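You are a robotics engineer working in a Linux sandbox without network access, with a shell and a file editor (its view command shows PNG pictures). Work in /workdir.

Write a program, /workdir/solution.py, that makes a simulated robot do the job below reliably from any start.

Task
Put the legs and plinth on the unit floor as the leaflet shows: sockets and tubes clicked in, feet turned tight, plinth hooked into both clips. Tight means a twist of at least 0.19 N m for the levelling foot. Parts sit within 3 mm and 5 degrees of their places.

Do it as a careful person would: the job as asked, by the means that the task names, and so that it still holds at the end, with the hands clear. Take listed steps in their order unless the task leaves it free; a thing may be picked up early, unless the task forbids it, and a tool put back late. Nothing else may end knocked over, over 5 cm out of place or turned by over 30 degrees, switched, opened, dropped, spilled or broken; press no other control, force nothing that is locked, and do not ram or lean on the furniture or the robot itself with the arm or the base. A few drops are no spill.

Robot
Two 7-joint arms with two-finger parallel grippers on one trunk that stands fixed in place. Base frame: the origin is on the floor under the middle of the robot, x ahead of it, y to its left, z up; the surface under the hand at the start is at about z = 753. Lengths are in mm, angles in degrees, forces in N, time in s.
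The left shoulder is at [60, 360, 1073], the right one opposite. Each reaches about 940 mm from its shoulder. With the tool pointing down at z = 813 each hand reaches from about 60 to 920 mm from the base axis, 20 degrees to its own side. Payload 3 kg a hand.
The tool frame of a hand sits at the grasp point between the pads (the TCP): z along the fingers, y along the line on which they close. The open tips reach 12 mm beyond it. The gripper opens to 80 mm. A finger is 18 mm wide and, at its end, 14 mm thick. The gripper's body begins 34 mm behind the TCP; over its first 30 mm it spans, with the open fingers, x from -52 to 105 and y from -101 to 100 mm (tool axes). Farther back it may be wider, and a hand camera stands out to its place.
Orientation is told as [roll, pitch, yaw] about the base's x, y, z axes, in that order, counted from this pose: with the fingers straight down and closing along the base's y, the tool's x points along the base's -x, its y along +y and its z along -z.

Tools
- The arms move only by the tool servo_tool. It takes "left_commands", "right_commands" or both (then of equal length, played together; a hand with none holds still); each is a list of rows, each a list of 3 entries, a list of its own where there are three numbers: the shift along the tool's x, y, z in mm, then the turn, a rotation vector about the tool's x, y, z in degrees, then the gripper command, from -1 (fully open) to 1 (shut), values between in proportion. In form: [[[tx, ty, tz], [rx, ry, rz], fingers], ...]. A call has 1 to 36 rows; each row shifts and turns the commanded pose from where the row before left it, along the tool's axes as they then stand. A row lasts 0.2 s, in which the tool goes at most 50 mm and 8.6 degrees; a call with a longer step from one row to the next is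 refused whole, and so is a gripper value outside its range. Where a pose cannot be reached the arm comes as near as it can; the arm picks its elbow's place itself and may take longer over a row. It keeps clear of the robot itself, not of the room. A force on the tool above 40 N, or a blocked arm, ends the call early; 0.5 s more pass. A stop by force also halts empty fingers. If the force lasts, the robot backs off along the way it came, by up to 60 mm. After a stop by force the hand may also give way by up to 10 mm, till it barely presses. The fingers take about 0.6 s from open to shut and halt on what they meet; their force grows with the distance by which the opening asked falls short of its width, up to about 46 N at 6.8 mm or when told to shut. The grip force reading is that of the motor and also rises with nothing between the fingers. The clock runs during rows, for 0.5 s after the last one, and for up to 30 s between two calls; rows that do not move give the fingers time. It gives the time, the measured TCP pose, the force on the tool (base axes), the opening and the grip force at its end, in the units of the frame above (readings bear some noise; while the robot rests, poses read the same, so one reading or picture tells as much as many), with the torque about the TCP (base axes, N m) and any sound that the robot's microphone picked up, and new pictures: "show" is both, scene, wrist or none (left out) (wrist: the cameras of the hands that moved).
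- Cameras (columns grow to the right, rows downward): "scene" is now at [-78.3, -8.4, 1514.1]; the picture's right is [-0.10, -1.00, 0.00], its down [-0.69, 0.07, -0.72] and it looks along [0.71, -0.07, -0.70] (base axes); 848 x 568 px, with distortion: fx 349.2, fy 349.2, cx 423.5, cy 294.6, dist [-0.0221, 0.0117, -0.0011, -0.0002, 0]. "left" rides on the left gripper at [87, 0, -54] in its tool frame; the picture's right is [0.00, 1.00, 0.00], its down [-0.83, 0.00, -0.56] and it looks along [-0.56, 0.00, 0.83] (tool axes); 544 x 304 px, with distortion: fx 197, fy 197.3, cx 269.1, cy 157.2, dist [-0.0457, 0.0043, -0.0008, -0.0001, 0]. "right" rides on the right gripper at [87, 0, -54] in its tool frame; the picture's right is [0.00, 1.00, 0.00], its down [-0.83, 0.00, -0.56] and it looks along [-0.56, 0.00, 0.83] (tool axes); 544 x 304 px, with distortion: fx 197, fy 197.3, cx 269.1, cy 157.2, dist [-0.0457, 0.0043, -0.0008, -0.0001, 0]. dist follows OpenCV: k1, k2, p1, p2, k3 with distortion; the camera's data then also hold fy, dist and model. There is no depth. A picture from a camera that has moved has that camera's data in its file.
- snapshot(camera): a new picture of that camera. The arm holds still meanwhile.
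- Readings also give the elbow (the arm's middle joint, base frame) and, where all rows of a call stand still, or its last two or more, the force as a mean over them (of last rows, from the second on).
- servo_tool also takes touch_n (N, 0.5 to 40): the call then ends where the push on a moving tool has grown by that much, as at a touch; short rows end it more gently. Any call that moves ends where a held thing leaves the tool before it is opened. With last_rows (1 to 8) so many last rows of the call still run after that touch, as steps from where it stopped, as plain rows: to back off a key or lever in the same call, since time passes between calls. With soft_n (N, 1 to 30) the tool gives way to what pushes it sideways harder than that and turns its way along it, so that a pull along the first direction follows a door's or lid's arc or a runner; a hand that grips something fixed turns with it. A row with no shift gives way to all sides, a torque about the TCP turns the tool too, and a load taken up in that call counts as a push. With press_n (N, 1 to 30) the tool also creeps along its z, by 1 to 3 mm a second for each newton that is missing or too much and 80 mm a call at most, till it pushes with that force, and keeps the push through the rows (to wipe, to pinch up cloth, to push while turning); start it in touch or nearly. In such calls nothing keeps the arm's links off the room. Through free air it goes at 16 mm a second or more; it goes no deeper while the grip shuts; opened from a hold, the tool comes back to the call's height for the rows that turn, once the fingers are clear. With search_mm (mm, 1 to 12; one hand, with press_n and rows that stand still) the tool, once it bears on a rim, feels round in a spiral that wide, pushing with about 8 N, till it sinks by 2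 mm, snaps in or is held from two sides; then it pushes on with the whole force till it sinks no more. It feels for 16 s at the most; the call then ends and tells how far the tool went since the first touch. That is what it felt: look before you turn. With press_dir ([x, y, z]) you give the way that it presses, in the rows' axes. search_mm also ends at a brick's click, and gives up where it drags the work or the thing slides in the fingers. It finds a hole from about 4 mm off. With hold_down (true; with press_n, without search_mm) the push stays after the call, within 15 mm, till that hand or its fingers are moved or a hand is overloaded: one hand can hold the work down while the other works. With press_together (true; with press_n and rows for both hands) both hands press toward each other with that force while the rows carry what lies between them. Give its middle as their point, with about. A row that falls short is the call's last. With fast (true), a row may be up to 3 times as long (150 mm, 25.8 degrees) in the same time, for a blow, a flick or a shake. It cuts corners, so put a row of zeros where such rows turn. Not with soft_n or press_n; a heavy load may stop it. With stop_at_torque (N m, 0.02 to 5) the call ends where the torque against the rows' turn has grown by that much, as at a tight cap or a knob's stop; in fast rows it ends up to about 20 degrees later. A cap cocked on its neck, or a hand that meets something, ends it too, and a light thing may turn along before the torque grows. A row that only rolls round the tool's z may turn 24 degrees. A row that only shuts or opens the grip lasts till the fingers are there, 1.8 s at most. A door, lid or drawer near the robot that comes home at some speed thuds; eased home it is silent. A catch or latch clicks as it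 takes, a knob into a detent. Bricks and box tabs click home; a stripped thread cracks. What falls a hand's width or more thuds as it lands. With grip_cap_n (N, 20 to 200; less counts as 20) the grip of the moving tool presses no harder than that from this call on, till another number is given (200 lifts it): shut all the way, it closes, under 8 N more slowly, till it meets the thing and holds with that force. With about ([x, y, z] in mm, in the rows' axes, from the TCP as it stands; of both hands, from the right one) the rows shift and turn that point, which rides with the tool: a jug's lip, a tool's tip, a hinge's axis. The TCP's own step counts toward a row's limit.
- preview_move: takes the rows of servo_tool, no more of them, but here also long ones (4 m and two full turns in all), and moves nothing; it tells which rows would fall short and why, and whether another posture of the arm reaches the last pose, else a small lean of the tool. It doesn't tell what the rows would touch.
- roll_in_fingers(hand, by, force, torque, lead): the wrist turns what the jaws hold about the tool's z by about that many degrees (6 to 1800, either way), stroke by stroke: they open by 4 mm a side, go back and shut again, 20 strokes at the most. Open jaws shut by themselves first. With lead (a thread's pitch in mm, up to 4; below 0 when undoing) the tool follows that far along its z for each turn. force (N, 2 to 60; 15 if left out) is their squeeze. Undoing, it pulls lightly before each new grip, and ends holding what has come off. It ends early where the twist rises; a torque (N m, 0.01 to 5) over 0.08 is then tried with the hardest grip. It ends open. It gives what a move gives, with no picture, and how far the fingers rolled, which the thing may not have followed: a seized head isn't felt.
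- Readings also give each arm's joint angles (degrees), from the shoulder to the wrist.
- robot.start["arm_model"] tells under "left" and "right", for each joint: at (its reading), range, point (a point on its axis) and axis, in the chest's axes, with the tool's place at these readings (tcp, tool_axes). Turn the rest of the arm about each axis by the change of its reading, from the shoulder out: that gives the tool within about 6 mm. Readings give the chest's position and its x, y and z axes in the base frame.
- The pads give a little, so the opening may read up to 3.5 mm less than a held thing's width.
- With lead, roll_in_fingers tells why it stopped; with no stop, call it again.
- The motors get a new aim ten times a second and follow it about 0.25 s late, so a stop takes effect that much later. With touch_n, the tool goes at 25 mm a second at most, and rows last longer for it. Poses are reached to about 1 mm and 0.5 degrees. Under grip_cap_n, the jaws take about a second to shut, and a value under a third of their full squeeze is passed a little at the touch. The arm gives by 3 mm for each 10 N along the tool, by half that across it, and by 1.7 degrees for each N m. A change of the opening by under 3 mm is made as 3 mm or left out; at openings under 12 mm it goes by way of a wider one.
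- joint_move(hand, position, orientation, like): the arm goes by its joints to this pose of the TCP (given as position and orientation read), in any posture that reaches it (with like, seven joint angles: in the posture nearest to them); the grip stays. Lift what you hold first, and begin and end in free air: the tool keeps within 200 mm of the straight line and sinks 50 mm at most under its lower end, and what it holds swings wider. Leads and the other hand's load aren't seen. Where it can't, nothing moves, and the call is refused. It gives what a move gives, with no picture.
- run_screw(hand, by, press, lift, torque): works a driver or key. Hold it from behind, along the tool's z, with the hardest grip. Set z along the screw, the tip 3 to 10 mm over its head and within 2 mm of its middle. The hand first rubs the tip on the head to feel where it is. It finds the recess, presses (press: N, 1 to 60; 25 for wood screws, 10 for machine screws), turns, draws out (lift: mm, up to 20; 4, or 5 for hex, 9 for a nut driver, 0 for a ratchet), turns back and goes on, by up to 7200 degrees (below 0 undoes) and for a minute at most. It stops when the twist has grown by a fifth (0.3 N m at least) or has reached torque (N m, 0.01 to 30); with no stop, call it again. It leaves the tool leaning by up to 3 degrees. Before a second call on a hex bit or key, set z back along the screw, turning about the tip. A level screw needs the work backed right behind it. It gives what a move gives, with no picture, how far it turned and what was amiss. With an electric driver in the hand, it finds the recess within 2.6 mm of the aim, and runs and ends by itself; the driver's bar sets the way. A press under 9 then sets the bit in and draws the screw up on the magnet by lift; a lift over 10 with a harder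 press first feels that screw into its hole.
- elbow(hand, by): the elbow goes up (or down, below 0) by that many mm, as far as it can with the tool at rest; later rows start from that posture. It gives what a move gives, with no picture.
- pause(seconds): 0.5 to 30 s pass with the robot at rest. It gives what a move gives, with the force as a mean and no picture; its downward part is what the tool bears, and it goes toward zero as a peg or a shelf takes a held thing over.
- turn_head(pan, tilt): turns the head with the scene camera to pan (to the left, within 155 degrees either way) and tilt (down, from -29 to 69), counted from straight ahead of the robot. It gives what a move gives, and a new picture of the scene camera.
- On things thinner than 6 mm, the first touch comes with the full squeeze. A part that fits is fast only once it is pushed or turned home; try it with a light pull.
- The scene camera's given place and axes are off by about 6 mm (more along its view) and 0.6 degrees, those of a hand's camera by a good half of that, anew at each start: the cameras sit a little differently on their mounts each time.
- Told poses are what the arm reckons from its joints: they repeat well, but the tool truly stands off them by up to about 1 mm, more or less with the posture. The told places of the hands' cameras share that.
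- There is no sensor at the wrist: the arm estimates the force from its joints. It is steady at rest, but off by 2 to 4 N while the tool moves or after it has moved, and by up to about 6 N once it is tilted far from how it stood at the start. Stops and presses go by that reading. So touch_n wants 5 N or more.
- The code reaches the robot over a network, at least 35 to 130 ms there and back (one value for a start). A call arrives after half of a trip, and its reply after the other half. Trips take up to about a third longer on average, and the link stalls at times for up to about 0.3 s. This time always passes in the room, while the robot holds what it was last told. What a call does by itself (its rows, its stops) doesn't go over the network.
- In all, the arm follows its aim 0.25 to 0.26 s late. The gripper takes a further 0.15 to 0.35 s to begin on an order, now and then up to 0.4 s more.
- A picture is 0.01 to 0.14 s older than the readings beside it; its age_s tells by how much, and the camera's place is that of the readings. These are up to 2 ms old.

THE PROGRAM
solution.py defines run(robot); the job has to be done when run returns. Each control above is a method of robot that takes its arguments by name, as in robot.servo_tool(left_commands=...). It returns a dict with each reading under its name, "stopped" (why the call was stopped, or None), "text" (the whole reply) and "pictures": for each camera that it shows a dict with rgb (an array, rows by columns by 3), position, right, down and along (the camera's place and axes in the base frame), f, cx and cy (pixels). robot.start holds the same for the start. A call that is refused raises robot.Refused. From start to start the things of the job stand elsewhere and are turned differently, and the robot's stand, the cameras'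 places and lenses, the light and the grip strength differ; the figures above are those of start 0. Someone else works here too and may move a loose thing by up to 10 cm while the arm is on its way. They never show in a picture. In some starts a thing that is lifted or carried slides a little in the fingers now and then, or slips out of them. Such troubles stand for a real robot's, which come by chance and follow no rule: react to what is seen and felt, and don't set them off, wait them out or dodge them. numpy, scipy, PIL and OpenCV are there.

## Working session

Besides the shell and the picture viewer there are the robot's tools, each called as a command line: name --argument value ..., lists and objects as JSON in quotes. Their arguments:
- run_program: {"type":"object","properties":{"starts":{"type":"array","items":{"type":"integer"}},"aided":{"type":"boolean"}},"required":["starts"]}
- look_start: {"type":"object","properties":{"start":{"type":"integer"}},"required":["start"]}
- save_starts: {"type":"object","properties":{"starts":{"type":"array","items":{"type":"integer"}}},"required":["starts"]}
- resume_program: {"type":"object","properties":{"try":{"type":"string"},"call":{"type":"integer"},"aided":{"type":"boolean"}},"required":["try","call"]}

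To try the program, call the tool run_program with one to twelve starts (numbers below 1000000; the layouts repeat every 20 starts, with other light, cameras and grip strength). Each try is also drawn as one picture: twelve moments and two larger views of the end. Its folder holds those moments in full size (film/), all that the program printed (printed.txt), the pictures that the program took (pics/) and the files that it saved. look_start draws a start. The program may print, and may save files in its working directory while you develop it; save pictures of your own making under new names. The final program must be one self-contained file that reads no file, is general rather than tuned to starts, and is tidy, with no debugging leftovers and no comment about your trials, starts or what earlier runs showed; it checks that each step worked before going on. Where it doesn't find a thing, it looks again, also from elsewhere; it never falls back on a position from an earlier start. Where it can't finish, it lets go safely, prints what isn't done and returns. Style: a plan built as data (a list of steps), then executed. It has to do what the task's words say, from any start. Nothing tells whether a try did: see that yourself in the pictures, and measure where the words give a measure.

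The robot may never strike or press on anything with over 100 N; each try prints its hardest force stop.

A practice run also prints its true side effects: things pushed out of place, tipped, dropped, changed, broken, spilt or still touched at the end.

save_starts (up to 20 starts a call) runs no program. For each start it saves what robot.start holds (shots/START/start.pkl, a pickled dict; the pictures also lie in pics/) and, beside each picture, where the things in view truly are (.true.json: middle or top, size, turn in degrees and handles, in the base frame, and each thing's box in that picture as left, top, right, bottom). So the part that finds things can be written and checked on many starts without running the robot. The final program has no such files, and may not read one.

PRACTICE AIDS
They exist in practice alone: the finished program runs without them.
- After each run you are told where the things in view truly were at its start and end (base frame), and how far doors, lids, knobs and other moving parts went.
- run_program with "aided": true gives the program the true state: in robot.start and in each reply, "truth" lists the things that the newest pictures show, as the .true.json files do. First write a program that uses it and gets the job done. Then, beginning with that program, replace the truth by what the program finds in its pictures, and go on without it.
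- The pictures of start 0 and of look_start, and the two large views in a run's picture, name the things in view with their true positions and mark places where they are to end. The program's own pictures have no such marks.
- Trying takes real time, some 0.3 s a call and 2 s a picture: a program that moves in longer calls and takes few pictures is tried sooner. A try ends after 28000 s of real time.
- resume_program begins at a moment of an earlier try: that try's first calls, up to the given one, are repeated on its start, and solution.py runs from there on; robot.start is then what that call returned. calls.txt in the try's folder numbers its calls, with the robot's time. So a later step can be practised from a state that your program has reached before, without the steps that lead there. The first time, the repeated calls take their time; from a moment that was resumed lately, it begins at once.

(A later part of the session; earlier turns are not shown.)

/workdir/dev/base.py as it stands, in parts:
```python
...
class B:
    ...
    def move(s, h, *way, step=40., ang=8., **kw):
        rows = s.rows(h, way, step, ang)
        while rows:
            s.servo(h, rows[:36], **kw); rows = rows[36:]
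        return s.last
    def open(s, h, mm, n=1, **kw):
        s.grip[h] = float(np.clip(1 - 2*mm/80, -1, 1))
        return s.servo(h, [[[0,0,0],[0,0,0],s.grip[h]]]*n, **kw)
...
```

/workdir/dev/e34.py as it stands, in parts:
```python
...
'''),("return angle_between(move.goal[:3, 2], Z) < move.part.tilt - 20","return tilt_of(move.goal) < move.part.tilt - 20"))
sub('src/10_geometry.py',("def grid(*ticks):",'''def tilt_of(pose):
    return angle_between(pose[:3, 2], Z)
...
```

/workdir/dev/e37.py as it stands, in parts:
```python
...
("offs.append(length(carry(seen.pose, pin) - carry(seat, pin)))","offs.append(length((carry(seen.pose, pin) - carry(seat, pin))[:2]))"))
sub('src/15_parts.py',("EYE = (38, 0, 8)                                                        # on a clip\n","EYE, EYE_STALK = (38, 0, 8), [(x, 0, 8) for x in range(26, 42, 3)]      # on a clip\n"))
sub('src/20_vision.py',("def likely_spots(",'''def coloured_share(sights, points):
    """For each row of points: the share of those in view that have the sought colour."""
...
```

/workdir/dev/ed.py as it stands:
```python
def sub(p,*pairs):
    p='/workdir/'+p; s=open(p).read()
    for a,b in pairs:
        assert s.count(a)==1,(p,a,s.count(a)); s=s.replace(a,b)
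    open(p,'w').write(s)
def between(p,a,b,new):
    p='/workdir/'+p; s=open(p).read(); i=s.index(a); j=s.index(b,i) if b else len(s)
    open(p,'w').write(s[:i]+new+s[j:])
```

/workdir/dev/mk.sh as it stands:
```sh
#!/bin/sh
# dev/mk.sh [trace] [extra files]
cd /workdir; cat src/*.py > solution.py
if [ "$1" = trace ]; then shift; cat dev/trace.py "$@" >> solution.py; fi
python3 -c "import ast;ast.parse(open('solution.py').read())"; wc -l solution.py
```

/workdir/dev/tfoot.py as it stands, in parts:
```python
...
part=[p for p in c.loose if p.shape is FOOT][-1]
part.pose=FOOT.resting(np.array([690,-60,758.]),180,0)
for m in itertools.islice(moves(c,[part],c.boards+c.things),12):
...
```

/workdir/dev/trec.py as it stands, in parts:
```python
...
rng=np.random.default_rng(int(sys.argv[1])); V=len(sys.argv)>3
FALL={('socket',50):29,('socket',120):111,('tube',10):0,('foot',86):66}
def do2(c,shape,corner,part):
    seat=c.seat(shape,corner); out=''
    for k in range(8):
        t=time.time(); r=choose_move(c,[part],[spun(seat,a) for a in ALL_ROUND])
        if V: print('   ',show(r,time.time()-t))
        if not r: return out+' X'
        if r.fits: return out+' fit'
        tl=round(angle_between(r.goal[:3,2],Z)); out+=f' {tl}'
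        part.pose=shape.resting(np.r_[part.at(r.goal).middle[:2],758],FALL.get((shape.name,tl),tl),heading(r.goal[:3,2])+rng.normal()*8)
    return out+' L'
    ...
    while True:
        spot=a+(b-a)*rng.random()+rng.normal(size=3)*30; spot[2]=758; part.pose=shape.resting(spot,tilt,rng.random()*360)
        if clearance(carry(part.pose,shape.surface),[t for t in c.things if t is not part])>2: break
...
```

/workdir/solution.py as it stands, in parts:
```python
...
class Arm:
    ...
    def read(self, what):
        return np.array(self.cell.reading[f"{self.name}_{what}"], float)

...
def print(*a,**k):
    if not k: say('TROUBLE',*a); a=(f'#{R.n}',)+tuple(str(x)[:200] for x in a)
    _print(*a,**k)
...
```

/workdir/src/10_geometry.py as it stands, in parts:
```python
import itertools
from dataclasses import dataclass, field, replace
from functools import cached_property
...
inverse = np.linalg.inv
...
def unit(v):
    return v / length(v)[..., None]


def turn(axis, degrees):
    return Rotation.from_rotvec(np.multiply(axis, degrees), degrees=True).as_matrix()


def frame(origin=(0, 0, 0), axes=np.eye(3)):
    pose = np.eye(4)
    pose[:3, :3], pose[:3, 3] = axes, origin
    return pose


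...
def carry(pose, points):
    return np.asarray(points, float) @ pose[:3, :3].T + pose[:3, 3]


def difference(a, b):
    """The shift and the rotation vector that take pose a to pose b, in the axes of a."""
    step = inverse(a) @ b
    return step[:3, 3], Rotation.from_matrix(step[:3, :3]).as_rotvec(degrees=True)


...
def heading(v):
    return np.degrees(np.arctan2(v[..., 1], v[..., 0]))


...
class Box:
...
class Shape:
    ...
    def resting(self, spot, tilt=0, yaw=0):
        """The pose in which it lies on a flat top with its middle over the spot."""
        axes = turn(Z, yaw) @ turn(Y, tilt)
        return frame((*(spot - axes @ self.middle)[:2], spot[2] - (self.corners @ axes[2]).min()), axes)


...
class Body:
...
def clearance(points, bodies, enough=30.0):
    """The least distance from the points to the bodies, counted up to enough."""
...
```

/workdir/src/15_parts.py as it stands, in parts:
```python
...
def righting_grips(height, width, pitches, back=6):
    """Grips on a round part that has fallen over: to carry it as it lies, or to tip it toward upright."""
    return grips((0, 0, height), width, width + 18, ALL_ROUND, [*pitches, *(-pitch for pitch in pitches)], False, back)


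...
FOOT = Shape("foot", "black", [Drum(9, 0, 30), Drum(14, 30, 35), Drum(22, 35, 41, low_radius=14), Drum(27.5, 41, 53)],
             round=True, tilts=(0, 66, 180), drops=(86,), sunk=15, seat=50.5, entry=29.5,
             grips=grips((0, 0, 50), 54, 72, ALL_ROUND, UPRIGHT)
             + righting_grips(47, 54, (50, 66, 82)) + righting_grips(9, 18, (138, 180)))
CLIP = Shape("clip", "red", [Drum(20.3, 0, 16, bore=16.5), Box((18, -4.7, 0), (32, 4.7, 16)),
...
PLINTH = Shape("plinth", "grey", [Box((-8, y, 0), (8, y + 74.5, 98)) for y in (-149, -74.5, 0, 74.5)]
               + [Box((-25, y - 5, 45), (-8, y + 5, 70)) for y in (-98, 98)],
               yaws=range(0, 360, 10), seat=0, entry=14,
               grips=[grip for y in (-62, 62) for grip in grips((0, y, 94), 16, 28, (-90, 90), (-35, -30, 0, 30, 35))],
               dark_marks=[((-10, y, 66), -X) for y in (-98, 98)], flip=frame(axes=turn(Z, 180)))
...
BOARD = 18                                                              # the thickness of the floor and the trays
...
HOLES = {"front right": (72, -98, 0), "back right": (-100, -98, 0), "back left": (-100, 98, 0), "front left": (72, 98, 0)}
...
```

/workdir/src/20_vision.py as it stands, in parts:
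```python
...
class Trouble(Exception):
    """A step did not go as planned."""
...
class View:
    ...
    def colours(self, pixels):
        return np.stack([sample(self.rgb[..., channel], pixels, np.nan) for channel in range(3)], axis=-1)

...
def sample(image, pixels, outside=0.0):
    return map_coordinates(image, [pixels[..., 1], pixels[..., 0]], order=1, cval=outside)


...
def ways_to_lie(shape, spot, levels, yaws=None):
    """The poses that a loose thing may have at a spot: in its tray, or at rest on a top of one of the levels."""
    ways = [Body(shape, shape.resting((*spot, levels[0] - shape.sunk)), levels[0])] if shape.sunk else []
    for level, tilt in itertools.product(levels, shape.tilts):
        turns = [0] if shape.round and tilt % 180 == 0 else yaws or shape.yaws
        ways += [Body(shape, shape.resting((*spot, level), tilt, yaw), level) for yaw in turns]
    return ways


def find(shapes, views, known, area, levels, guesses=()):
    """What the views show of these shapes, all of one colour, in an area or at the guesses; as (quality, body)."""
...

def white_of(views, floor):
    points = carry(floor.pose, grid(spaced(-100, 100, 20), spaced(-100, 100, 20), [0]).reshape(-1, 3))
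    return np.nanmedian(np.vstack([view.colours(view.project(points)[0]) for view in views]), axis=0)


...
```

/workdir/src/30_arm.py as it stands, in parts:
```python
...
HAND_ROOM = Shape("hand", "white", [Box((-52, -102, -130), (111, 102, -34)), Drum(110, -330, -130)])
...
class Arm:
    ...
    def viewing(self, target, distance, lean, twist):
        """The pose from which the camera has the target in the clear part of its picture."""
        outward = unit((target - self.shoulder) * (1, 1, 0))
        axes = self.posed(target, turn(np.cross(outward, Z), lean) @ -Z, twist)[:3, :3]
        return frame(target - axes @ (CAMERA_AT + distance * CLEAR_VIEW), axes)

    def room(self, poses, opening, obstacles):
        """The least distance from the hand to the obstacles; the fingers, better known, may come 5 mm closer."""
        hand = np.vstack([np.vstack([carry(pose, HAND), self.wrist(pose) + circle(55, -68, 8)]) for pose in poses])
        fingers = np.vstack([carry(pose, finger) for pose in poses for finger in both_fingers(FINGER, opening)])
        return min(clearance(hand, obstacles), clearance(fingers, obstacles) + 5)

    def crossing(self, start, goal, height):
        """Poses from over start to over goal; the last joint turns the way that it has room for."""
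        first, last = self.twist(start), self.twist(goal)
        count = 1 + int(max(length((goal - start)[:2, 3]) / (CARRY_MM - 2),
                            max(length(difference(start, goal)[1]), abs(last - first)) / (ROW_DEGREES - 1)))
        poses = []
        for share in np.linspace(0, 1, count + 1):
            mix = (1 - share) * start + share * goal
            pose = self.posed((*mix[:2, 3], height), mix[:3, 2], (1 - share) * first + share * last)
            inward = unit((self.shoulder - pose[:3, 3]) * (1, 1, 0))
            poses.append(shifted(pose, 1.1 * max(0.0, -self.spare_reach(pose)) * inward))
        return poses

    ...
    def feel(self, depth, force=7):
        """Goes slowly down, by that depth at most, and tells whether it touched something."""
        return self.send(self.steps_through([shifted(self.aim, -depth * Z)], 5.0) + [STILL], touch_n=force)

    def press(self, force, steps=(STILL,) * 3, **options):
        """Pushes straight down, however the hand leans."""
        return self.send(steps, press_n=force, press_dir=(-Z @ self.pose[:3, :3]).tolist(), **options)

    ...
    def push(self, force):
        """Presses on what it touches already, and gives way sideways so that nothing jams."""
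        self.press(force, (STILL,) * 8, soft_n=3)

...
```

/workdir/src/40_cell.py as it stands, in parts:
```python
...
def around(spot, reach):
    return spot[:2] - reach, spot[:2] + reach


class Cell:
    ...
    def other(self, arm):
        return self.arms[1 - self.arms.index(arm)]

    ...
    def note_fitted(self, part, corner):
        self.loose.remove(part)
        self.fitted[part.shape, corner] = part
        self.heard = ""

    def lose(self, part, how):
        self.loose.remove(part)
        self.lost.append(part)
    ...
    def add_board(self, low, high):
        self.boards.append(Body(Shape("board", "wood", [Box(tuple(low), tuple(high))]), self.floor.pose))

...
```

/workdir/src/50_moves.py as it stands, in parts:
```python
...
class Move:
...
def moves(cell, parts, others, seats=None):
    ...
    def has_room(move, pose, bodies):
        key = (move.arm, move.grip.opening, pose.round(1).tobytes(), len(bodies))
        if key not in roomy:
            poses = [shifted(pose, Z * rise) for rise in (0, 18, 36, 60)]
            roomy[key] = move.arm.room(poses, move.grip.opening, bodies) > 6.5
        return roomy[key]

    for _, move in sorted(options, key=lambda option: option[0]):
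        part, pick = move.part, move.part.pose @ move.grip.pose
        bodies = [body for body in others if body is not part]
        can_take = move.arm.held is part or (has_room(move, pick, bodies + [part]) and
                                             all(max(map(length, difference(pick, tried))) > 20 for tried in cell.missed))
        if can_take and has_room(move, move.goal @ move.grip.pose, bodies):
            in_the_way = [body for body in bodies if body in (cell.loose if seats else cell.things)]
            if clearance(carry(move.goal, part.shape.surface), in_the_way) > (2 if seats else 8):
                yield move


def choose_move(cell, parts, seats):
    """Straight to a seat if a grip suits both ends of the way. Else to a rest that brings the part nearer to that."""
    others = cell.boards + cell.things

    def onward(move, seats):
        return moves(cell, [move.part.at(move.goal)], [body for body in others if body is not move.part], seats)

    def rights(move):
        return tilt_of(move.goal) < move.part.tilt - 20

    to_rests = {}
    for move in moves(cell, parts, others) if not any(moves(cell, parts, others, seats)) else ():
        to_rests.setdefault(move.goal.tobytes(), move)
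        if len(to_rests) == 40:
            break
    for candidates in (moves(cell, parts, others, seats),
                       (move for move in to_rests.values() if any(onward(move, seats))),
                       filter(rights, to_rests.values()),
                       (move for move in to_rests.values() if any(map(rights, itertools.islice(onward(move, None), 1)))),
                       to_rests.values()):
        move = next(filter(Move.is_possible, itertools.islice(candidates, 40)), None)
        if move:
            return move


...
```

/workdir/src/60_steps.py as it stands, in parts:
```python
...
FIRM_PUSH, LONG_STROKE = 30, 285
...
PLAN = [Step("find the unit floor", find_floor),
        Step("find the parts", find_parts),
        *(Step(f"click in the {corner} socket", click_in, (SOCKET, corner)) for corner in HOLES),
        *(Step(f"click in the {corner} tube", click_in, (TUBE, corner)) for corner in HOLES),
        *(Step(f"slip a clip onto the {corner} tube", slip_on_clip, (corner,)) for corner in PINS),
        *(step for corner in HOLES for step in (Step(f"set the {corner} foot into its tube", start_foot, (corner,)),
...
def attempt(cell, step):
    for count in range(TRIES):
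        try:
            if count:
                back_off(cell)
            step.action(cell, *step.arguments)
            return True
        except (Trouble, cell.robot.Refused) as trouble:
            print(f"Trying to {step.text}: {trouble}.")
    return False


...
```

```bash
cd /workdir/dev && python3 - <<'EOF'
from ed import *
sub('src/20_vision.py',("turns = [0] if shape.round and tilt % 180 == 0 else yaws or shape.yaws","turns = [180] if shape.round and tilt % 180 == 0 else yaws or shape.yaws"))
sub('src/15_parts.py',("drops=(86,)","drops=(88,)"),("righting_grips(9, 18, (138, 180))","righting_grips(9, 18, (140, 180))"))
sub('dev/trec.py',("('foot',86)","('foot',88)"),("FALL.get((shape.name,tl),tl),heading(r.goal[:3,2])+rng.normal()*8)","FALL.get((shape.name,tl),tl),180 if tl==180 else heading(r.goal[:3,2])+rng.normal()*8)"),("shape.resting(spot,tilt,rng.random()*360)","shape.resting(spot,tilt,180 if tilt==180 else rng.random()*360)"))
EOF
(OMP_NUM_THREADS=1 timeout 500 python3 trec.py 1 15 > /tmp/r1.txt & OMP_NUM_THREADS=1 timeout 500 python3 trec.py 2 15 > /tmp/r2.txt; wait); cat /tmp/r1.txt /tmp/r2.txt
```

```text
socket 1 [ 637. -179.] 111 152 ->  29 fit 1s
tube 1 [ 732. -271.] 95 175 ->  85 0 fit 2s
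foot 0 [814. 229.] 180 180 ->  180 180 180 180 180 180 180 180 L 114s
socket 3 [592. 146.] 180 180 ->  111 29 fit 2s
tube 0 [ 810. -266.] 95 -89 ->  85 0 fit 4s
foot 0 [781. -40.] 180 180 ->  180 180 180 180 180 180 180 180 L 114s
socket 1 [ 669. -106.] 29 99 ->  fit 0s
tube 3 [ 695. -115.] 85 77 ->  0 fit 1s
foot 3 [704. 192.] 180 180 ->  180 180 180 180 180 180 180 180 L 80s
socket 1 [ 643. -109.] 180 180 ->  111 29 fit 1s
tube 3 [ 632. -298.] 180 180 ->  95 85 85 85 85 10 fit 11s
foot 2 [674. 266.] 66 -125 ->  X 0s
socket 0 [797. -90.] 111 -164 ->  29 fit 0s
tube 3 [ 643. -238.] 180 180 ->  180 95 85 85 10 fit 9s
foot 0 [851. 204.] 66 73 ->  X 0s
socket 3 [659. 180.] 29 -158 ->  fit 0s
tube 1 [ 649. -204.] 85 170 ->  X 1s
foot 2 [662. 126.] 180 180 ->  180 180 180 180 180 180 180 180 L 92s
socket 2 [613.  92.] 111 -139 ->  29 fit 1s
tube 1 [ 742. -174.] 95 147 ->  0 fit 1s
foot 3 [629. 243.] 66 36 ->  fit 0s
socket 1 [733.  28.] 111 -90 ->  29 fit 1s
tube 3 [ 600. -306.] 95 5 ->  0 fit 1s
foot 1 [652. -46.] 66 115 ->  66 66 fit 2s
socket 3 [611. 145.] 111 -14 ->  50 fit 1s
tube 2 [635. -54.] 85 164 ->  0 fit 1s
foot 3 [669. 216.] 180 180 ->  180 180 180 180 180 180 180 180 L 87s
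socket 3 [736.  32.] 111 -42 ->  111 29 fit 2s
tube 2 [636. -52.] 85 -34 ->  85 85 85 85 10 fit 6s
foot 2 [595.  98.] 66 130 ->  fit 0s
```

```bash
cd /workdir/dev && sed -i 's/758.\]),180,0)/758.]),180,180)/; s/(86,89)/(88,)/' tfoot.py && OMP_NUM_THREADS=1 python3 tfoot.py | tail -10
```

```text
right 180 [706. -60. 811.] 180
right 180 [706. -60. 811.] 180
left 132 88 [ -2.3  -2.3   9.4   0.  750.  -60. ]
left 135 88 [ -0.4  -0.4   7.8   0.  750.  -60. ]
left 138 88 [  2.6   2.6   5.6   0.  750.  -60. ]
left 140 88 [  2.2   3.6   2.2  60.  706.  -15. ]
right 132 88 [ -2.3  -2.3   9.4   0.  750.  -60. ]
right 135 88 [ -0.4  -0.4   7.8   0.  750.  -60. ]
right 138 88 [  2.6   2.6   5.6   0.  750.  -60. ]
right 140 88 [   2.2    3.6    2.2  300.   706.  -105. ]
```

```bash
cd /workdir && awk 'length>120{print FILENAME": "FNR": "length": "$0}' src/*.py; cat > dev/unused.py <<'EOF'
import ast,re,collections
s=open('/workdir/solution.py').read(); t=ast.parse(s)
names=collections.Counter(re.findall(r'[A-Za-z_]\w*',s))
defs=set()
for n in ast.walk(t):
    if isinstance(n,(ast.FunctionDef,ast.ClassDef)): defs.add(n.name)
    if isinstance(n,ast.Name) and isinstance(n.ctx,ast.Store): defs.add(n.id)
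    if isinstance(n,ast.Attribute) and isinstance(n.ctx,ast.Store): defs.add(n.attr)
    if isinstance(n,ast.alias): defs.add(n.asname or n.name)
    if isinstance(n,ast.arg): defs.add(n.arg)
print([d for d in defs if names[d]<2])
for f in ast.walk(t):
    if isinstance(f,ast.FunctionDef):
        st={n.id for n in ast.walk(f) if isinstance(n,ast.Name) and isinstance(n.ctx,ast.Store)}|{a.arg for a in f.args.args}
        ld={n.id for n in ast.walk(f) if isinstance(n,ast.Name) and isinstance(n.ctx,ast.Load)}
        if st-ld-{'_','self'}: print(f.name,st-ld-{'_','self'})
import builtins
known=set(dir(builtins))|defs
print('undefined',{n.id for n in ast.walk(t) if isinstance(n,ast.Name) and n.id not in known})
EOF
dev/mk.sh; python3 dev/unused.py
```

```text
src/15_parts.py: 57: 122: HOLES = {"front right": (72, -98, 0), "back right": (-100, -98, 0), "back left": (-100, 98, 0), "front left": (72, 98, 0)}
src/15_parts.py: 62: 122: LEAFLET = Shape("leaflet", "paper", [Box((0, y, z), (3, y + 140, z + 99)) for y in (-210, -70, 70) for z in (0, 99, 198)],
src/20_vision.py: 33: 122:         self.rgb = cv2.undistort(picture["rgb"].astype(np.float32), self.matrix, np.array(picture.get("dist", [0.0] * 5)))
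src/20_vision.py: 157: 129:         colours, likeness, offsets = self.view.colours(line) / self.view.camera.white, sample(self.likeness, line), offsets[5:-5]
src/20_vision.py: 239: 123:     """As best_match, but it stays with the first guess, under a share of the freedom, unless another is clearly better."""
src/30_arm.py: 173: 122:             load = [carry(pose @ inverse(self.grip.pose), self.held.shape.surface) for pose in poses] if self.held else []
src/30_arm.py: 174: 132:             if self.room(poses, self.read("opening"), obstacles) > 14 and not (load and clearance(np.vstack(load), obstacles) < 10):
src/30_arm.py: 188: 123:             poses = (self.viewing(target, distance + back, lean + more, twist) for back in (0, 60) for more in (0, 15, 30))
src/40_cell.py: 41: 125:         return [body for body in self.boards + self.things if body is not arm.held] + [Body(HAND_ROOM, self.other(arm).pose)]
src/40_cell.py: 96: 121:                 for part in self.lost for corner in (["front"] if part.shape is PLINTH else HOLES) for rise in (2, 7, 12)
src/40_cell.py: 121: 126:         found = find([part.shape], views, self.things, around(part.middle, 30), self.levels, [part]) if views else [(1, part)]
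src/40_cell.py: 161: 126:     scene.camera.fix = frame(axes=turn(np.cross(*unit(carry(inverse(scene.told), [from_head, floor.middle]))), np.degrees(1)))
src/40_cell.py: 176: 125:             cell.add_board((*np.vstack(corners).min(axis=0)[:2] - 20, -BOARD), (*np.vstack(corners).max(axis=0)[:2] + 20, 0))
src/50_moves.py: 58: 122:                                              all(max(map(length, difference(pick, tried))) > 20 for tried in cell.missed))
src/50_moves.py: 83: 121:                        (move for move in to_rests.values() if any(map(rights, itertools.islice(onward(move, None), 1)))),
src/60_steps.py: 73: 123:     for push in (lambda: arm.push(30), lambda: arm.press(30, search_mm=3), lambda: arm.push(30), lambda: arm.feel(15, 40)):
1511 solution.py
['run']
undefined {'trouble'}
```

```bash
cd /workdir/dev && python3 - <<'EOF'
from ed import *
sub('src/10_geometry.py',('import itertools\n','''"""Fits the legs and the plinth to a kitchen unit's floor.

The parts are found by laying the outlines of simple models on the edges in the hand cameras' pictures. Each one is
taken with a grip that suits both where it lies and where it goes, lined up by a picture of it and its place, pressed
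home by feel and looked at once more. PLAN, at the end, lists the steps.
"""
import itertools
'''))
sub('src/15_parts.py',
('HOLES = {"front right": (72, -98, 0), "back right": (-100, -98, 0), "back left": (-100, 98, 0), "front left": (72, 98, 0)}',
 'HOLES = {"front right": (72, -98, 0), "back right": (-100, -98, 0),\n         "back left": (-100, 98, 0), "front left": (72, 98, 0)}'),
('LEAFLET = Shape("leaflet", "paper", [Box((0, y, z), (3, y + 140, z + 99)) for y in (-210, -70, 70) for z in (0, 99, 198)],\n',
 'LEAFLET = Shape("leaflet", "paper",\n                [Box((0, y, z), (3, y + 140, z + 99)) for y in (-210, -70, 70) for z in (0, 99, 198)],\n'))
sub('src/20_vision.py',
('''        self.rgb = cv2.undistort(picture["rgb"].astype(np.float32), self.matrix, np.array(picture.get("dist", [0.0] * 5)))
''','''        distortion = np.array(picture.get("dist", [0.0] * 5))
        self.rgb = cv2.undistort(picture["rgb"].astype(np.float32), self.matrix, distortion)
'''),
('''        colours, likeness, offsets = self.view.colours(line) / self.view.camera.white, sample(self.likeness, line), offsets[5:-5]
''','''        colours, likeness = self.view.colours(line) / self.view.camera.white, sample(self.likeness, line)
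        offsets = offsets[5:-5]
'''),
('"""As best_match, but it stays with the first guess, under a share of the freedom, unless another is clearly better."""',
 '"""As best_match, but keeps to the first guess, with a share of the freedom, unless another is clearly better."""'),
('''def white_of(views, floor):
''','''def white_of(views, floor):
    if not views:
        raise Trouble("no camera gets over the unit floor")
'''))
sub('src/30_arm.py',
('''            load = [carry(pose @ inverse(self.grip.pose), self.held.shape.surface) for pose in poses] if self.held else []
            if self.room(poses, self.read("opening"), obstacles) > 14 and not (load and clearance(np.vstack(load), obstacles) < 10):
''','''            if self.room(poses, self.read("opening"), obstacles) > 14 and self.load_passes(poses, obstacles):
'''),
('''    def crossing(self, start, goal, height):''','''    def load_passes(self, poses, obstacles):
        if not self.held:
            return True
        load = [carry(pose @ inverse(self.grip.pose), self.held.shape.surface) for pose in poses]
        return clearance(np.vstack(load), obstacles) >= 10

    def crossing(self, start, goal, height):'''),
('''            poses = (self.viewing(target, distance + back, lean + more, twist) for back in (0, 60) for more in (0, 15, 30))
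''','''            poses = (self.viewing(target, distance + back, lean + more, twist)
                     for back in (0, 60) for more in (0, 15, 30))
'''))
sub('src/40_cell.py',
('''        return [body for body in self.boards + self.things if body is not arm.held] + [Body(HAND_ROOM, self.other(arm).pose)]
''','''        other_hand = Body(HAND_ROOM, self.other(arm).pose)
        return [body for body in self.boards + self.things if body is not arm.held] + [other_hand]
'''),
('''                for part in self.lost for corner in (["front"] if part.shape is PLINTH else HOLES) for rise in (2, 7, 12)
                for yaw in ([0] if part.shape.round else part.shape.yaws)
''','''                for part in self.lost for corner in (["front"] if part.shape is PLINTH else HOLES)
                for rise in (2, 7, 12) for yaw in ([0] if part.shape.round else part.shape.yaws)
'''),
('''        self.loose.remove(part)
        found = find([part.shape], views, self.things, around(part.middle, 30), self.levels, [part]) if views else [(1, part)]
        for _, seen in found[:1]:
            self.loose.append(seen)
            self.in_work = seen
''','''        self.in_work = part
        if views:
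            self.loose.remove(part)
            for _, seen in find([part.shape], views, self.things, around(part.middle, 30), self.levels, [part])[:1]:
                self.loose.append(seen)
                self.in_work = seen
'''),
('''    scene.camera.fix = frame(axes=turn(np.cross(*unit(carry(inverse(scene.told), [from_head, floor.middle]))), np.degrees(1)))
''','''    seen, true = unit(carry(inverse(scene.told), [from_head, floor.middle]))
    scene.camera.fix = frame(axes=turn(np.cross(seen, true), np.degrees(1)))
'''),
('''            cell.add_board((*np.vstack(corners).min(axis=0)[:2] - 20, -BOARD), (*np.vstack(corners).max(axis=0)[:2] + 20, 0))
''','''            flat = np.vstack(corners)[:, :2]
            cell.add_board((*flat.min(axis=0) - 20, -BOARD), (*flat.max(axis=0) + 20, 0))
'''))
sub('src/50_moves.py',
('''        can_take = move.arm.held is part or (has_room(move, pick, bodies + [part]) and
                                             all(max(map(length, difference(pick, tried))) > 20 for tried in cell.missed))
''','''        untried = all(max(map(length, difference(pick, tried))) > 20 for tried in cell.missed)
        can_take = move.arm.held is part or (untried and has_room(move, pick, bodies + [part]))
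'''),
('''    to_rests = {}
''','''    def rights_next(move):
        return any(map(rights, itertools.islice(onward(move, None), 1)))

    to_rests = {}
'''),
('''                       (move for move in to_rests.values() if any(map(rights, itertools.islice(onward(move, None), 1)))),
''','''                       filter(rights_next, to_rests.values()),
'''))
sub('src/60_steps.py',
('''    for push in (lambda: arm.push(30), lambda: arm.press(30, search_mm=3), lambda: arm.push(30), lambda: arm.feel(15, 40)):
''','''    for push in (lambda: arm.push(FIRM_PUSH), lambda: arm.press(FIRM_PUSH, search_mm=3),
                 lambda: arm.push(FIRM_PUSH), lambda: arm.feel(15, 40)):
'''),
('except (Trouble, cell.robot.Refused) as trouble:','except (Trouble, ValueError, cell.robot.Refused) as trouble:'))
EOF
cd /workdir; awk 'length>120{print FILENAME": "FNR": "length": "$0}' src/*.py; dev/mk.sh trace; cd dev; OMP_NUM_THREADS=1 python3 tplan.py | cut -c1-150
```

```text
1616 solution.py
socket front right True right [600. 202. 765.] tilt 0->0 at [ 792. -158.  758.] grip [ 0.  0. 25.] pitch 10 twist [1, 0] spare [55, 75] 0.1s
socket back right True left [685. 202. 765.] tilt 0->0 at [ 620. -158.  758.] grip [ 0.  0. 25.] pitch 0 twist [1, 2] spare [157, 40] 0.1s
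socket back left True left [770. 202. 765.] tilt 0->0 at [620.  38. 758.] grip [ 0.  0. 25.] pitch 0 twist [2, 0] spare [75, 155] 0.0s
socket front left True left [855. 202. 765.] tilt 0->0 at [792.  38. 758.] grip [ 0.  0. 25.] pitch 10 twist [4, 7] spare [24, 35] 0.0s
tube front right True right [ 600. -300.  785.] tilt 0->0 at [ 792. -158.  764.] grip [ 0.  0. 61.] pitch 0 twist [6, 0] spare [261, 47] 0.1s
tube back right True right [ 685. -300.  785.] tilt 0->0 at [ 620. -158.  764.] grip [ 0.  0. 61.] pitch 0 twist [5, 5] spare [177, 211] 0.1s
tube back left True right [ 770. -300.  785.] tilt 0->0 at [620.  38. 764.] grip [ 0.  0. 61.] pitch 0 twist [5, 5] spare [93, 119] 0.1s
tube front left True right [ 855. -300.  785.] tilt 0->0 at [792.  38. 764.] grip [ 0.  0. 61.] pitch 10 twist [5, -2] spare [41, 7] 0.0s
clip front left False right [ 832. -359.  766.] tilt 0->0 at [694. -63. 758.] grip [13.  0. 18.] pitch 0 twist [69, 100] spare [30, 89] 1.3s
clip front left True left [706. -60. 766.] tilt 0->0 at [792.  38. 800.] grip [ 0.  0. 17.] pitch 8 twist [-36, -30] spare [60, 30] 0.0s
clip front right False right [ 631. -401.  766.] tilt 0->0 at [737. -60. 758.] grip [-16.  -9.  17.] pitch 15 twist [96, 90] spare [255, 81] 0.8s
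clip front right True right [750. -60. 766.] tilt 0->0 at [ 792. -158.  800.] grip [ 0.  0. 17.] pitch 0 twist [24, -5] spare [60, 46] 0.0s
foot front right True right [600. 292. 770.] tilt 0->0 at [ 792. -158.  808.] grip [ 0.  0. 50.] pitch 20 twist [7, 1] spare [17, 112] 0.1s
foot back right True left [685. 292. 770.] tilt 0->0 at [ 620. -158.  808.] grip [ 0.  0. 50.] pitch 0 twist [-6, 2] spare [174, 45] 0.1s
foot back left True left [770. 292. 770.] tilt 0->0 at [620.  38. 808.] grip [ 0.  0. 50.] pitch 0 twist [-5, 0] spare [90, 161] 0.0s
foot front left True left [855. 292. 770.] tilt 0->0 at [792.  38. 808.] grip [ 0.  0. 50.] pitch 10 twist [-5, 7] spare [38, 42] 0.0s
plinth front True right [ 725. -451.  807.] tilt 0->0 at [851. -60. 758.] grip [  0. -62.  94.] pitch 30 twist [-14, -83] spare [279, 3] 0.0s
```

run_program --starts '[20,21,23,24,26,27,30,31,36,37,38,39]'

```text
start 20: the simulator could not run this start; take another

start 21: the program ran to its end; ended at 1467 s after 714 calls; force stops 1, the hardest at 40 N; side effects: none; picture: runs/022_start21/film.png
truly, at the start (base frame, mm): plinth clip middle [629.0, -373.0, 766.0], turned -119.0 degrees; plinth clip middle [736.0, -373.0, 766.0], turned -84.0 degrees; plinth board middle [725.0, -451.0, 807.0], turned -180.0 degrees; leg socket middle [600.0, 202.0, 765.0], turned -90.0 degrees; leg tube middle [600.0, -300.0, 785.0], turned -90.0 degrees; levelling foot middle [600.0, 292.0, 769.0], turned -90.0 degrees; leg socket middle [685.0, 202.0, 765.0], turned -90.0 degrees; leg tube middle [685.0, -300.0, 785.0], turned -90.0 degrees; levelling foot middle [685.0, 292.0, 769.0], turned -90.0 degrees; leg socket middle [770.0, 202.0, 765.0], turned -90.0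 degrees; leg tube middle [770.0, -300.0, 785.0], turned -90.0 degrees; levelling foot middle [770.0, 292.0, 769.0], turned -90.0 degrees; leg socket middle [855.0, 202.0, 765.0], turned -90.0 degrees; leg tube middle [855.0, -300.0, 785.0], turned -90.0 degrees; levelling foot middle [855.0, 292.0, 769.0], turned -90.0 degrees
truly, at the end (base frame, mm): plinth clip middle [805.0, 38.0, 809.0], turned -89.0 degrees; plinth clip middle [804.0, -157.0, 809.0], turned -90.0 degrees; plinth board middle [842.0, -59.0, 807.0], turned -90.0 degrees; leg socket middle [792.0, -158.0, 765.0], turned -140.0 degrees; leg tube middle [792.0, -158.0, 802.0], turned -110.0 degrees; levelling foot middle [791.0, -158.0, 835.0], turned -144.0 degrees; leg socket middle [620.0, -158.0, 765.0], turned -133.0 degrees; leg tube middle [620.0, -158.0, 801.0], turned -89.0 degrees; levelling foot middle [620.0, -157.0, 835.0], turned -138.0 degrees; leg socket middle [620.0, 38.0, 766.0], turned -111.0 degrees; leg tube middle [620.0, 38.0, 802.0], turned -68.0 degrees; levelling foot middle [620.0, 37.0, 836.0], turned -113.0 degrees; leg socket middle [792.0, 38.0, 765.0], turned -127.0 degrees; leg tube middle [791.0, 38.0, 802.0], turned -91.0 degrees; levelling foot middle [791.0, 38.0, 835.0], turned -129.0 degrees
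#714 Done: sockets and tubes clicked in, feet tight, plinth hooked into both clips.

start 23: the simulator could not run this start; take another

start 24: the simulator could not run this start; take another

start 26: the simulator could not run this start; take another

start 27: the simulator could not run this start; take another

start 30: the simulator could not run this start; take another

start 31: the program ran to its end; ended at 1426 s after 746 calls; force stops 0; side effects: none; picture: runs/022_start31/film.png
truly, at the start (base frame, mm): plinth clip middle [654.0, -388.0, 766.0], turned -79.0 degrees; plinth clip middle [772.0, -385.0, 766.0], turned -101.0 degrees; plinth board middle [725.0, -451.0, 807.0], turned -180.0 degrees; leg socket middle [600.0, 202.0, 765.0], turned -90.0 degrees; leg tube middle [600.0, -300.0, 785.0], turned -90.0 degrees; levelling foot middle [600.0, 292.0, 769.0], turned -90.0 degrees; leg socket middle [685.0, 202.0, 765.0], turned -90.0 degrees; leg tube middle [685.0, -300.0, 785.0], turned -90.0 degrees; levelling foot middle [685.0, 292.0, 769.0], turned -90.0 degrees; leg socket middle [770.0, 202.0, 765.0], turned -90.0 degrees; leg tube middle [770.0, -300.0, 785.0], turned -90.0 degrees; levelling foot middle [770.0, 292.0, 769.0], turned -90.0 degrees; leg socket middle [855.0, 202.0, 765.0], turned -90.0 degrees; leg tube middle [855.0, -300.0, 785.0], turned -90.0 degrees; levelling foot middle [855.0, 292.0, 769.0], turned -90.0 degrees
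truly, at the end (base frame, mm): plinth clip middle [805.0, -159.0, 808.0], turned -89.0 degrees; plinth clip middle [805.0, 37.0, 808.0], turned -89.0 degrees; plinth board middle [842.0, -60.0, 807.0], turned -90.0 degrees; leg socket middle [792.0, -158.0, 765.0], turned -139.0 degrees; leg tube middle [792.0, -159.0, 802.0], turned -93.0 degrees; levelling foot middle [793.0, -159.0, 835.0], turned -139.0 degrees; leg socket middle [620.0, -158.0, 765.0], turned -125.0 degrees; leg tube middle [620.0, -158.0, 801.0], turned -92.0 degrees; levelling foot middle [620.0, -158.0, 835.0], turned -131.0 degrees; leg socket middle [620.0, 38.0, 766.0], turned -121.0 degrees; leg tube middle [620.0, 38.0, 802.0], turned -78.0 degrees; levelling foot middle [620.0, 37.0, 836.0], turned -137.0 degrees; leg socket middle [792.0, 38.0, 765.0], turned -122.0 degrees; leg tube middle [792.0, 38.0, 801.0], turned -83.0 degrees; levelling foot middle [792.0, 38.0, 835.0], turned -137.0 degrees
#746 Done: sockets and tubes clicked in, feet tight, plinth hooked into both clips.

start 36: the program ran to its end; ended at 1439 s after 724 calls; force stops 0; side effects: none; picture: runs/022_start36/film.png
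truly, at the start (base frame, mm): plinth clip middle [699.0, -366.0, 766.0], turned -111.0 degrees; plinth clip middle [812.0, -365.0, 766.0], turned -91.0 degrees; plinth board middle [725.0, -451.0, 807.0], turned -180.0 degrees; leg socket middle [600.0, 202.0, 765.0], turned -90.0 degrees; leg tube middle [600.0, -300.0, 785.0], turned -90.0 degrees; levelling foot middle [600.0, 292.0, 769.0], turned -90.0 degrees; leg socket middle [685.0, 202.0, 765.0], turned -90.0 degrees; leg tube middle [685.0, -300.0, 785.0], turned -90.0 degrees; levelling foot middle [685.0, 292.0, 769.0], turned -90.0 degrees; leg socket middle [770.0, 202.0, 765.0], turned -90.0 degrees; leg tube middle [770.0, -300.0, 785.0], turned -90.0 degrees; levelling foot middle [770.0, 292.0, 769.0], turned -90.0 degrees; leg socket middle [855.0, 202.0, 765.0], turned -90.0 degrees; leg tube middle [855.0, -300.0, 785.0], turned -90.0 degrees; levelling foot middle [855.0, 292.0, 769.0], turned -90.0 degrees
truly, at the end (base frame, mm): plinth clip middle [806.0, 38.0, 808.0], turned -90.0 degrees; plinth clip middle [806.0, -158.0, 808.0], turned -89.0 degrees; plinth board middle [843.0, -60.0, 807.0], turned -90.0 degrees; leg socket middle [792.0, -158.0, 765.0], turned -139.0 degrees; leg tube middle [792.0, -158.0, 801.0], turned -110.0 degrees; levelling foot middle [792.0, -158.0, 835.0], turned -151.0 degrees; leg socket middle [620.0, -158.0, 765.0], turned -129.0 degrees; leg tube middle [620.0, -158.0, 801.0], turned -93.0 degrees; levelling foot middle [620.0, -159.0, 835.0], turned -134.0 degrees; leg socket middle [620.0, 38.0, 765.0], turned -113.0 degrees; leg tube middle [620.0, 38.0, 802.0], turned -67.0 degrees; levelling foot middle [619.0, 37.0, 835.0], turned -116.0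 degrees; leg socket middle [792.0, 38.0, 765.0], turned -122.0 degrees; leg tube middle [792.0, 38.0, 801.0], turned -83.0 degrees; levelling foot middle [792.0, 38.0, 835.0], turned -132.0 degrees
#724 Done: sockets and tubes clicked in, feet tight, plinth hooked into both clips.

start 37: the program ran to its end; ended at 1552 s after 792 calls; force stops 0; side effects: none; picture: runs/022_start37/film.png
truly, at the start (base frame, mm): plinth clip middle [678.0, -376.0, 766.0], turned -93.0 degrees; plinth clip middle [804.0, -370.0, 766.0], turned -78.0 degrees; plinth board middle [725.0, -451.0, 807.0], turned -180.0 degrees; leg socket middle [600.0, 202.0, 765.0], turned -90.0 degrees; leg tube middle [600.0, -300.0, 785.0], turned -90.0 degrees; levelling foot middle [600.0, 292.0, 769.0], turned -90.0 degrees; leg socket middle [685.0, 202.0, 765.0], turned -90.0 degrees; leg tube middle [685.0, -300.0, 785.0], turned -90.0 degrees; levelling foot middle [685.0, 292.0, 769.0], turned -90.0 degrees; leg socket middle [770.0, 202.0, 765.0], turned -90.0 degrees; leg tube middle [770.0, -300.0, 785.0], turned -90.0 degrees; levelling foot middle [770.0, 292.0, 769.0], turned -90.0 degrees; leg socket middle [855.0, 202.0, 765.0], turned -90.0 degrees; leg tube middle [855.0, -300.0, 785.0], turned -90.0 degrees; levelling foot middle [855.0, 292.0, 769.0], turned -90.0 degrees
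truly, at the end (base frame, mm): plinth clip middle [806.0, 37.0, 809.0], turned -91.0 degrees; plinth clip middle [805.0, -159.0, 808.0], turned -92.0 degrees; plinth board middle [843.0, -62.0, 807.0], turned -90.0 degrees; leg socket middle [792.0, -158.0, 765.0], turned -140.0 degrees; leg tube middle [792.0, -158.0, 801.0], turned -96.0 degrees; levelling foot middle [792.0, -158.0, 835.0], turned -140.0 degrees; leg socket middle [620.0, -158.0, 765.0], turned -131.0 degrees; leg tube middle [620.0, -158.0, 801.0], turned -86.0 degrees; levelling foot middle [620.0, -158.0, 835.0], turned -144.0 degrees; leg socket middle [620.0, 38.0, 765.0], turned -118.0 degrees; leg tube middle [620.0, 38.0, 802.0], turned -70.0 degrees; levelling foot middle [619.0, 38.0, 835.0], turned -131.0 degrees; leg socket middle [792.0, 38.0, 765.0], turned -125.0 degrees; leg tube middle [792.0, 38.0, 802.0], turned -89.0 degrees; levelling foot middle [792.0, 37.0, 835.0], turned -128.0 degrees
#792 Done: sockets and tubes clicked in, feet tight, plinth hooked into both clips.

start 38: the program ran to its end; ended at 1544 s after 794 calls; force stops 0; side effects: none; picture: runs/022_start38/film.png
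truly, at the start (base frame, mm): plinth clip middle [620.0, -373.0, 766.0], turned -114.0 degrees; plinth clip middle [746.0, -368.0, 766.0], turned -103.0 degrees; plinth board middle [725.0, -451.0, 807.0], turned -180.0 degrees; leg socket middle [600.0, 202.0, 765.0], turned -90.0 degrees; leg tube middle [600.0, -300.0, 785.0], turned -90.0 degrees; levelling foot middle [600.0, 292.0, 769.0], turned -90.0 degrees; leg socket middle [685.0, 202.0, 765.0], turned -90.0 degrees; leg tube middle [685.0, -300.0, 785.0], turned -90.0 degrees; levelling foot middle [685.0, 292.0, 769.0], turned -90.0 degrees; leg socket middle [770.0, 202.0, 765.0], turned -90.0 degrees; leg tube middle [770.0, -300.0, 785.0], turned -90.0 degrees; levelling foot middle [770.0, 292.0, 769.0], turned -90.0 degrees; leg socket middle [855.0, 202.0, 765.0], turned -90.0 degrees; leg tube middle [855.0, -300.0, 785.0], turned -90.0 degrees; levelling foot middle [855.0, 292.0, 769.0], turned -90.0 degrees; leaflet middle [1017.0, -174.0, 873.0], turned -86.0 degrees
truly, at the end (base frame, mm): plinth clip middle [806.0, 38.0, 808.0], turned -89.0 degrees; plinth clip middle [806.0, -158.0, 808.0], turned -89.0 degrees; plinth board middle [843.0, -59.0, 807.0], turned -90.0 degrees; leg socket middle [792.0, -158.0, 765.0], turned -136.0 degrees; leg tube middle [792.0, -158.0, 801.0], turned -94.0 degrees; levelling foot middle [792.0, -158.0, 835.0], turned -148.0 degrees; leg socket middle [620.0, -158.0, 765.0], turned -142.0 degrees; leg tube middle [620.0, -158.0, 801.0], turned -107.0 degrees; levelling foot middle [620.0, -158.0, 835.0], turned -151.0 degrees; leg socket middle [620.0, 38.0, 765.0], turned -110.0 degrees; leg tube middle [620.0, 38.0, 801.0], turned -64.0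 degrees; levelling foot middle [620.0, 38.0, 835.0], turned -111.0 degrees; leg socket middle [792.0, 38.0, 765.0], turned -127.0 degrees; leg tube middle [792.0, 38.0, 801.0], turned -83.0 degrees; levelling foot middle [792.0, 38.0, 835.0], turned -139.0 degrees
#794 Done: sockets and tubes clicked in, feet tight, plinth hooked into both clips.

start 39: the program ran to its end; ended at 1473 s after 731 calls; force stops 0; side effects: none; picture: runs/022_start39/film.png
truly, at the start (base frame, mm): plinth clip middle [666.0, -394.0, 766.0], turned -87.0 degrees; plinth clip middle [782.0, -381.0, 766.0], turned -88.0 degrees; plinth board middle [725.0, -451.0, 807.0], turned -180.0 degrees; leg socket middle [600.0, 202.0, 765.0], turned -90.0 degrees; leg tube middle [600.0, -300.0, 785.0], turned -90.0 degrees; levelling foot middle [600.0, 292.0, 769.0], turned -90.0 degrees; leg socket middle [685.0, 202.0, 765.0], turned -90.0 degrees; leg tube middle [685.0, -300.0, 785.0], turned -90.0 degrees; levelling foot middle [685.0, 292.0, 769.0], turned -90.0 degrees; leg socket middle [770.0, 202.0, 765.0], turned -90.0 degrees; leg tube middle [770.0, -300.0, 785.0], turned -90.0 degrees; levelling foot middle [770.0, 292.0, 769.0], turned -90.0 degrees; leg socket middle [855.0, 202.0, 765.0], turned -90.0 degrees; leg tube middle [855.0, -300.0, 785.0], turned -90.0 degrees; levelling foot middle [855.0, 292.0, 769.0], turned -90.0 degrees
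truly, at the end (base frame, mm): plinth clip middle [805.0, -158.0, 809.0], turned -89.0 degrees; plinth clip middle [806.0, 38.0, 808.0], turned -89.0 degrees; plinth board middle [842.0, -60.0, 807.0], turned -90.0 degrees; leg socket middle [792.0, -158.0, 765.0], turned -140.0 degrees; leg tube middle [792.0, -158.0, 802.0], turned -97.0 degrees; levelling foot middle [792.0, -157.0, 835.0], turned -141.0 degrees; leg socket middle [620.0, -158.0, 765.0], turned -125.0 degrees; leg tube middle [620.0, -158.0, 801.0], turned -91.0 degrees; levelling foot middle [620.0, -158.0, 835.0], turned -141.0 degrees; leg socket middle [620.0, 38.0, 765.0], turned -113.0 degrees; leg tube middle [620.0, 38.0, 802.0], turned -80.0 degrees; levelling foot middle [620.0, 38.0, 835.0], turned -127.0 degrees; leg socket middle [792.0, 38.0, 765.0], turned -123.0 degrees; leg tube middle [792.0, 38.0, 801.0], turned -88.0 degrees; levelling foot middle [792.0, 38.0, 835.0], turned -131.0 degrees
#731 Done: sockets and tubes clicked in, feet tight, plinth hooked into both clips.
```

```bash
cd /workdir; ls runs | tail -15; df -h /workdir /tmp | cat; du -sh runs; for d in runs/022_*; do echo "== $d $(ls $d | wc -l)"; cat $d/printed.txt 2>/dev/null | cut -c1-220; grep -h "PINS OFF" $d/log.txt 2>/dev/null | tr '\n' ' '; echo; done
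```

```text
021_start5
021_start8
021_start9
022_start20
022_start21
022_start23
022_start24
022_start26
022_start27
022_start30
022_start31
022_start36
022_start37
022_start38
022_start39
Filesystem      Size  Used Avail Use% Mounted on
/dev/vda        252G  4.4G   77G   6% /
/dev/vda        252G  4.4G   77G   6% /
3.0G	runs
== runs/022_start20 18

== runs/022_start21 96
#714 Done: sockets and tubes clicked in, feet tight, plinth hooked into both clips.
    PINS OFF 0.18 
== runs/022_start23 25

== runs/022_start24 18

== runs/022_start26 25

== runs/022_start27 25

== runs/022_start30 24

== runs/022_start31 101
#746 Done: sockets and tubes clicked in, feet tight, plinth hooked into both clips.
    PINS OFF 0.29 
== runs/022_start36 101
#724 Done: sockets and tubes clicked in, feet tight, plinth hooked into both clips.
    PINS OFF 1.59 
== runs/022_start37 109
#792 Done: sockets and tubes clicked in, feet tight, plinth hooked into both clips.
    PINS OFF 2.92     PINS OFF 1.11 
== runs/022_start38 111
#794 Done: sockets and tubes clicked in, feet tight, plinth hooked into both clips.
    PINS OFF 2.2     PINS OFF 2.3 
== runs/022_start39 99
#731 Done: sockets and tubes clicked in, feet tight, plinth hooked into both clips.
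    PINS OFF 1.09 
```

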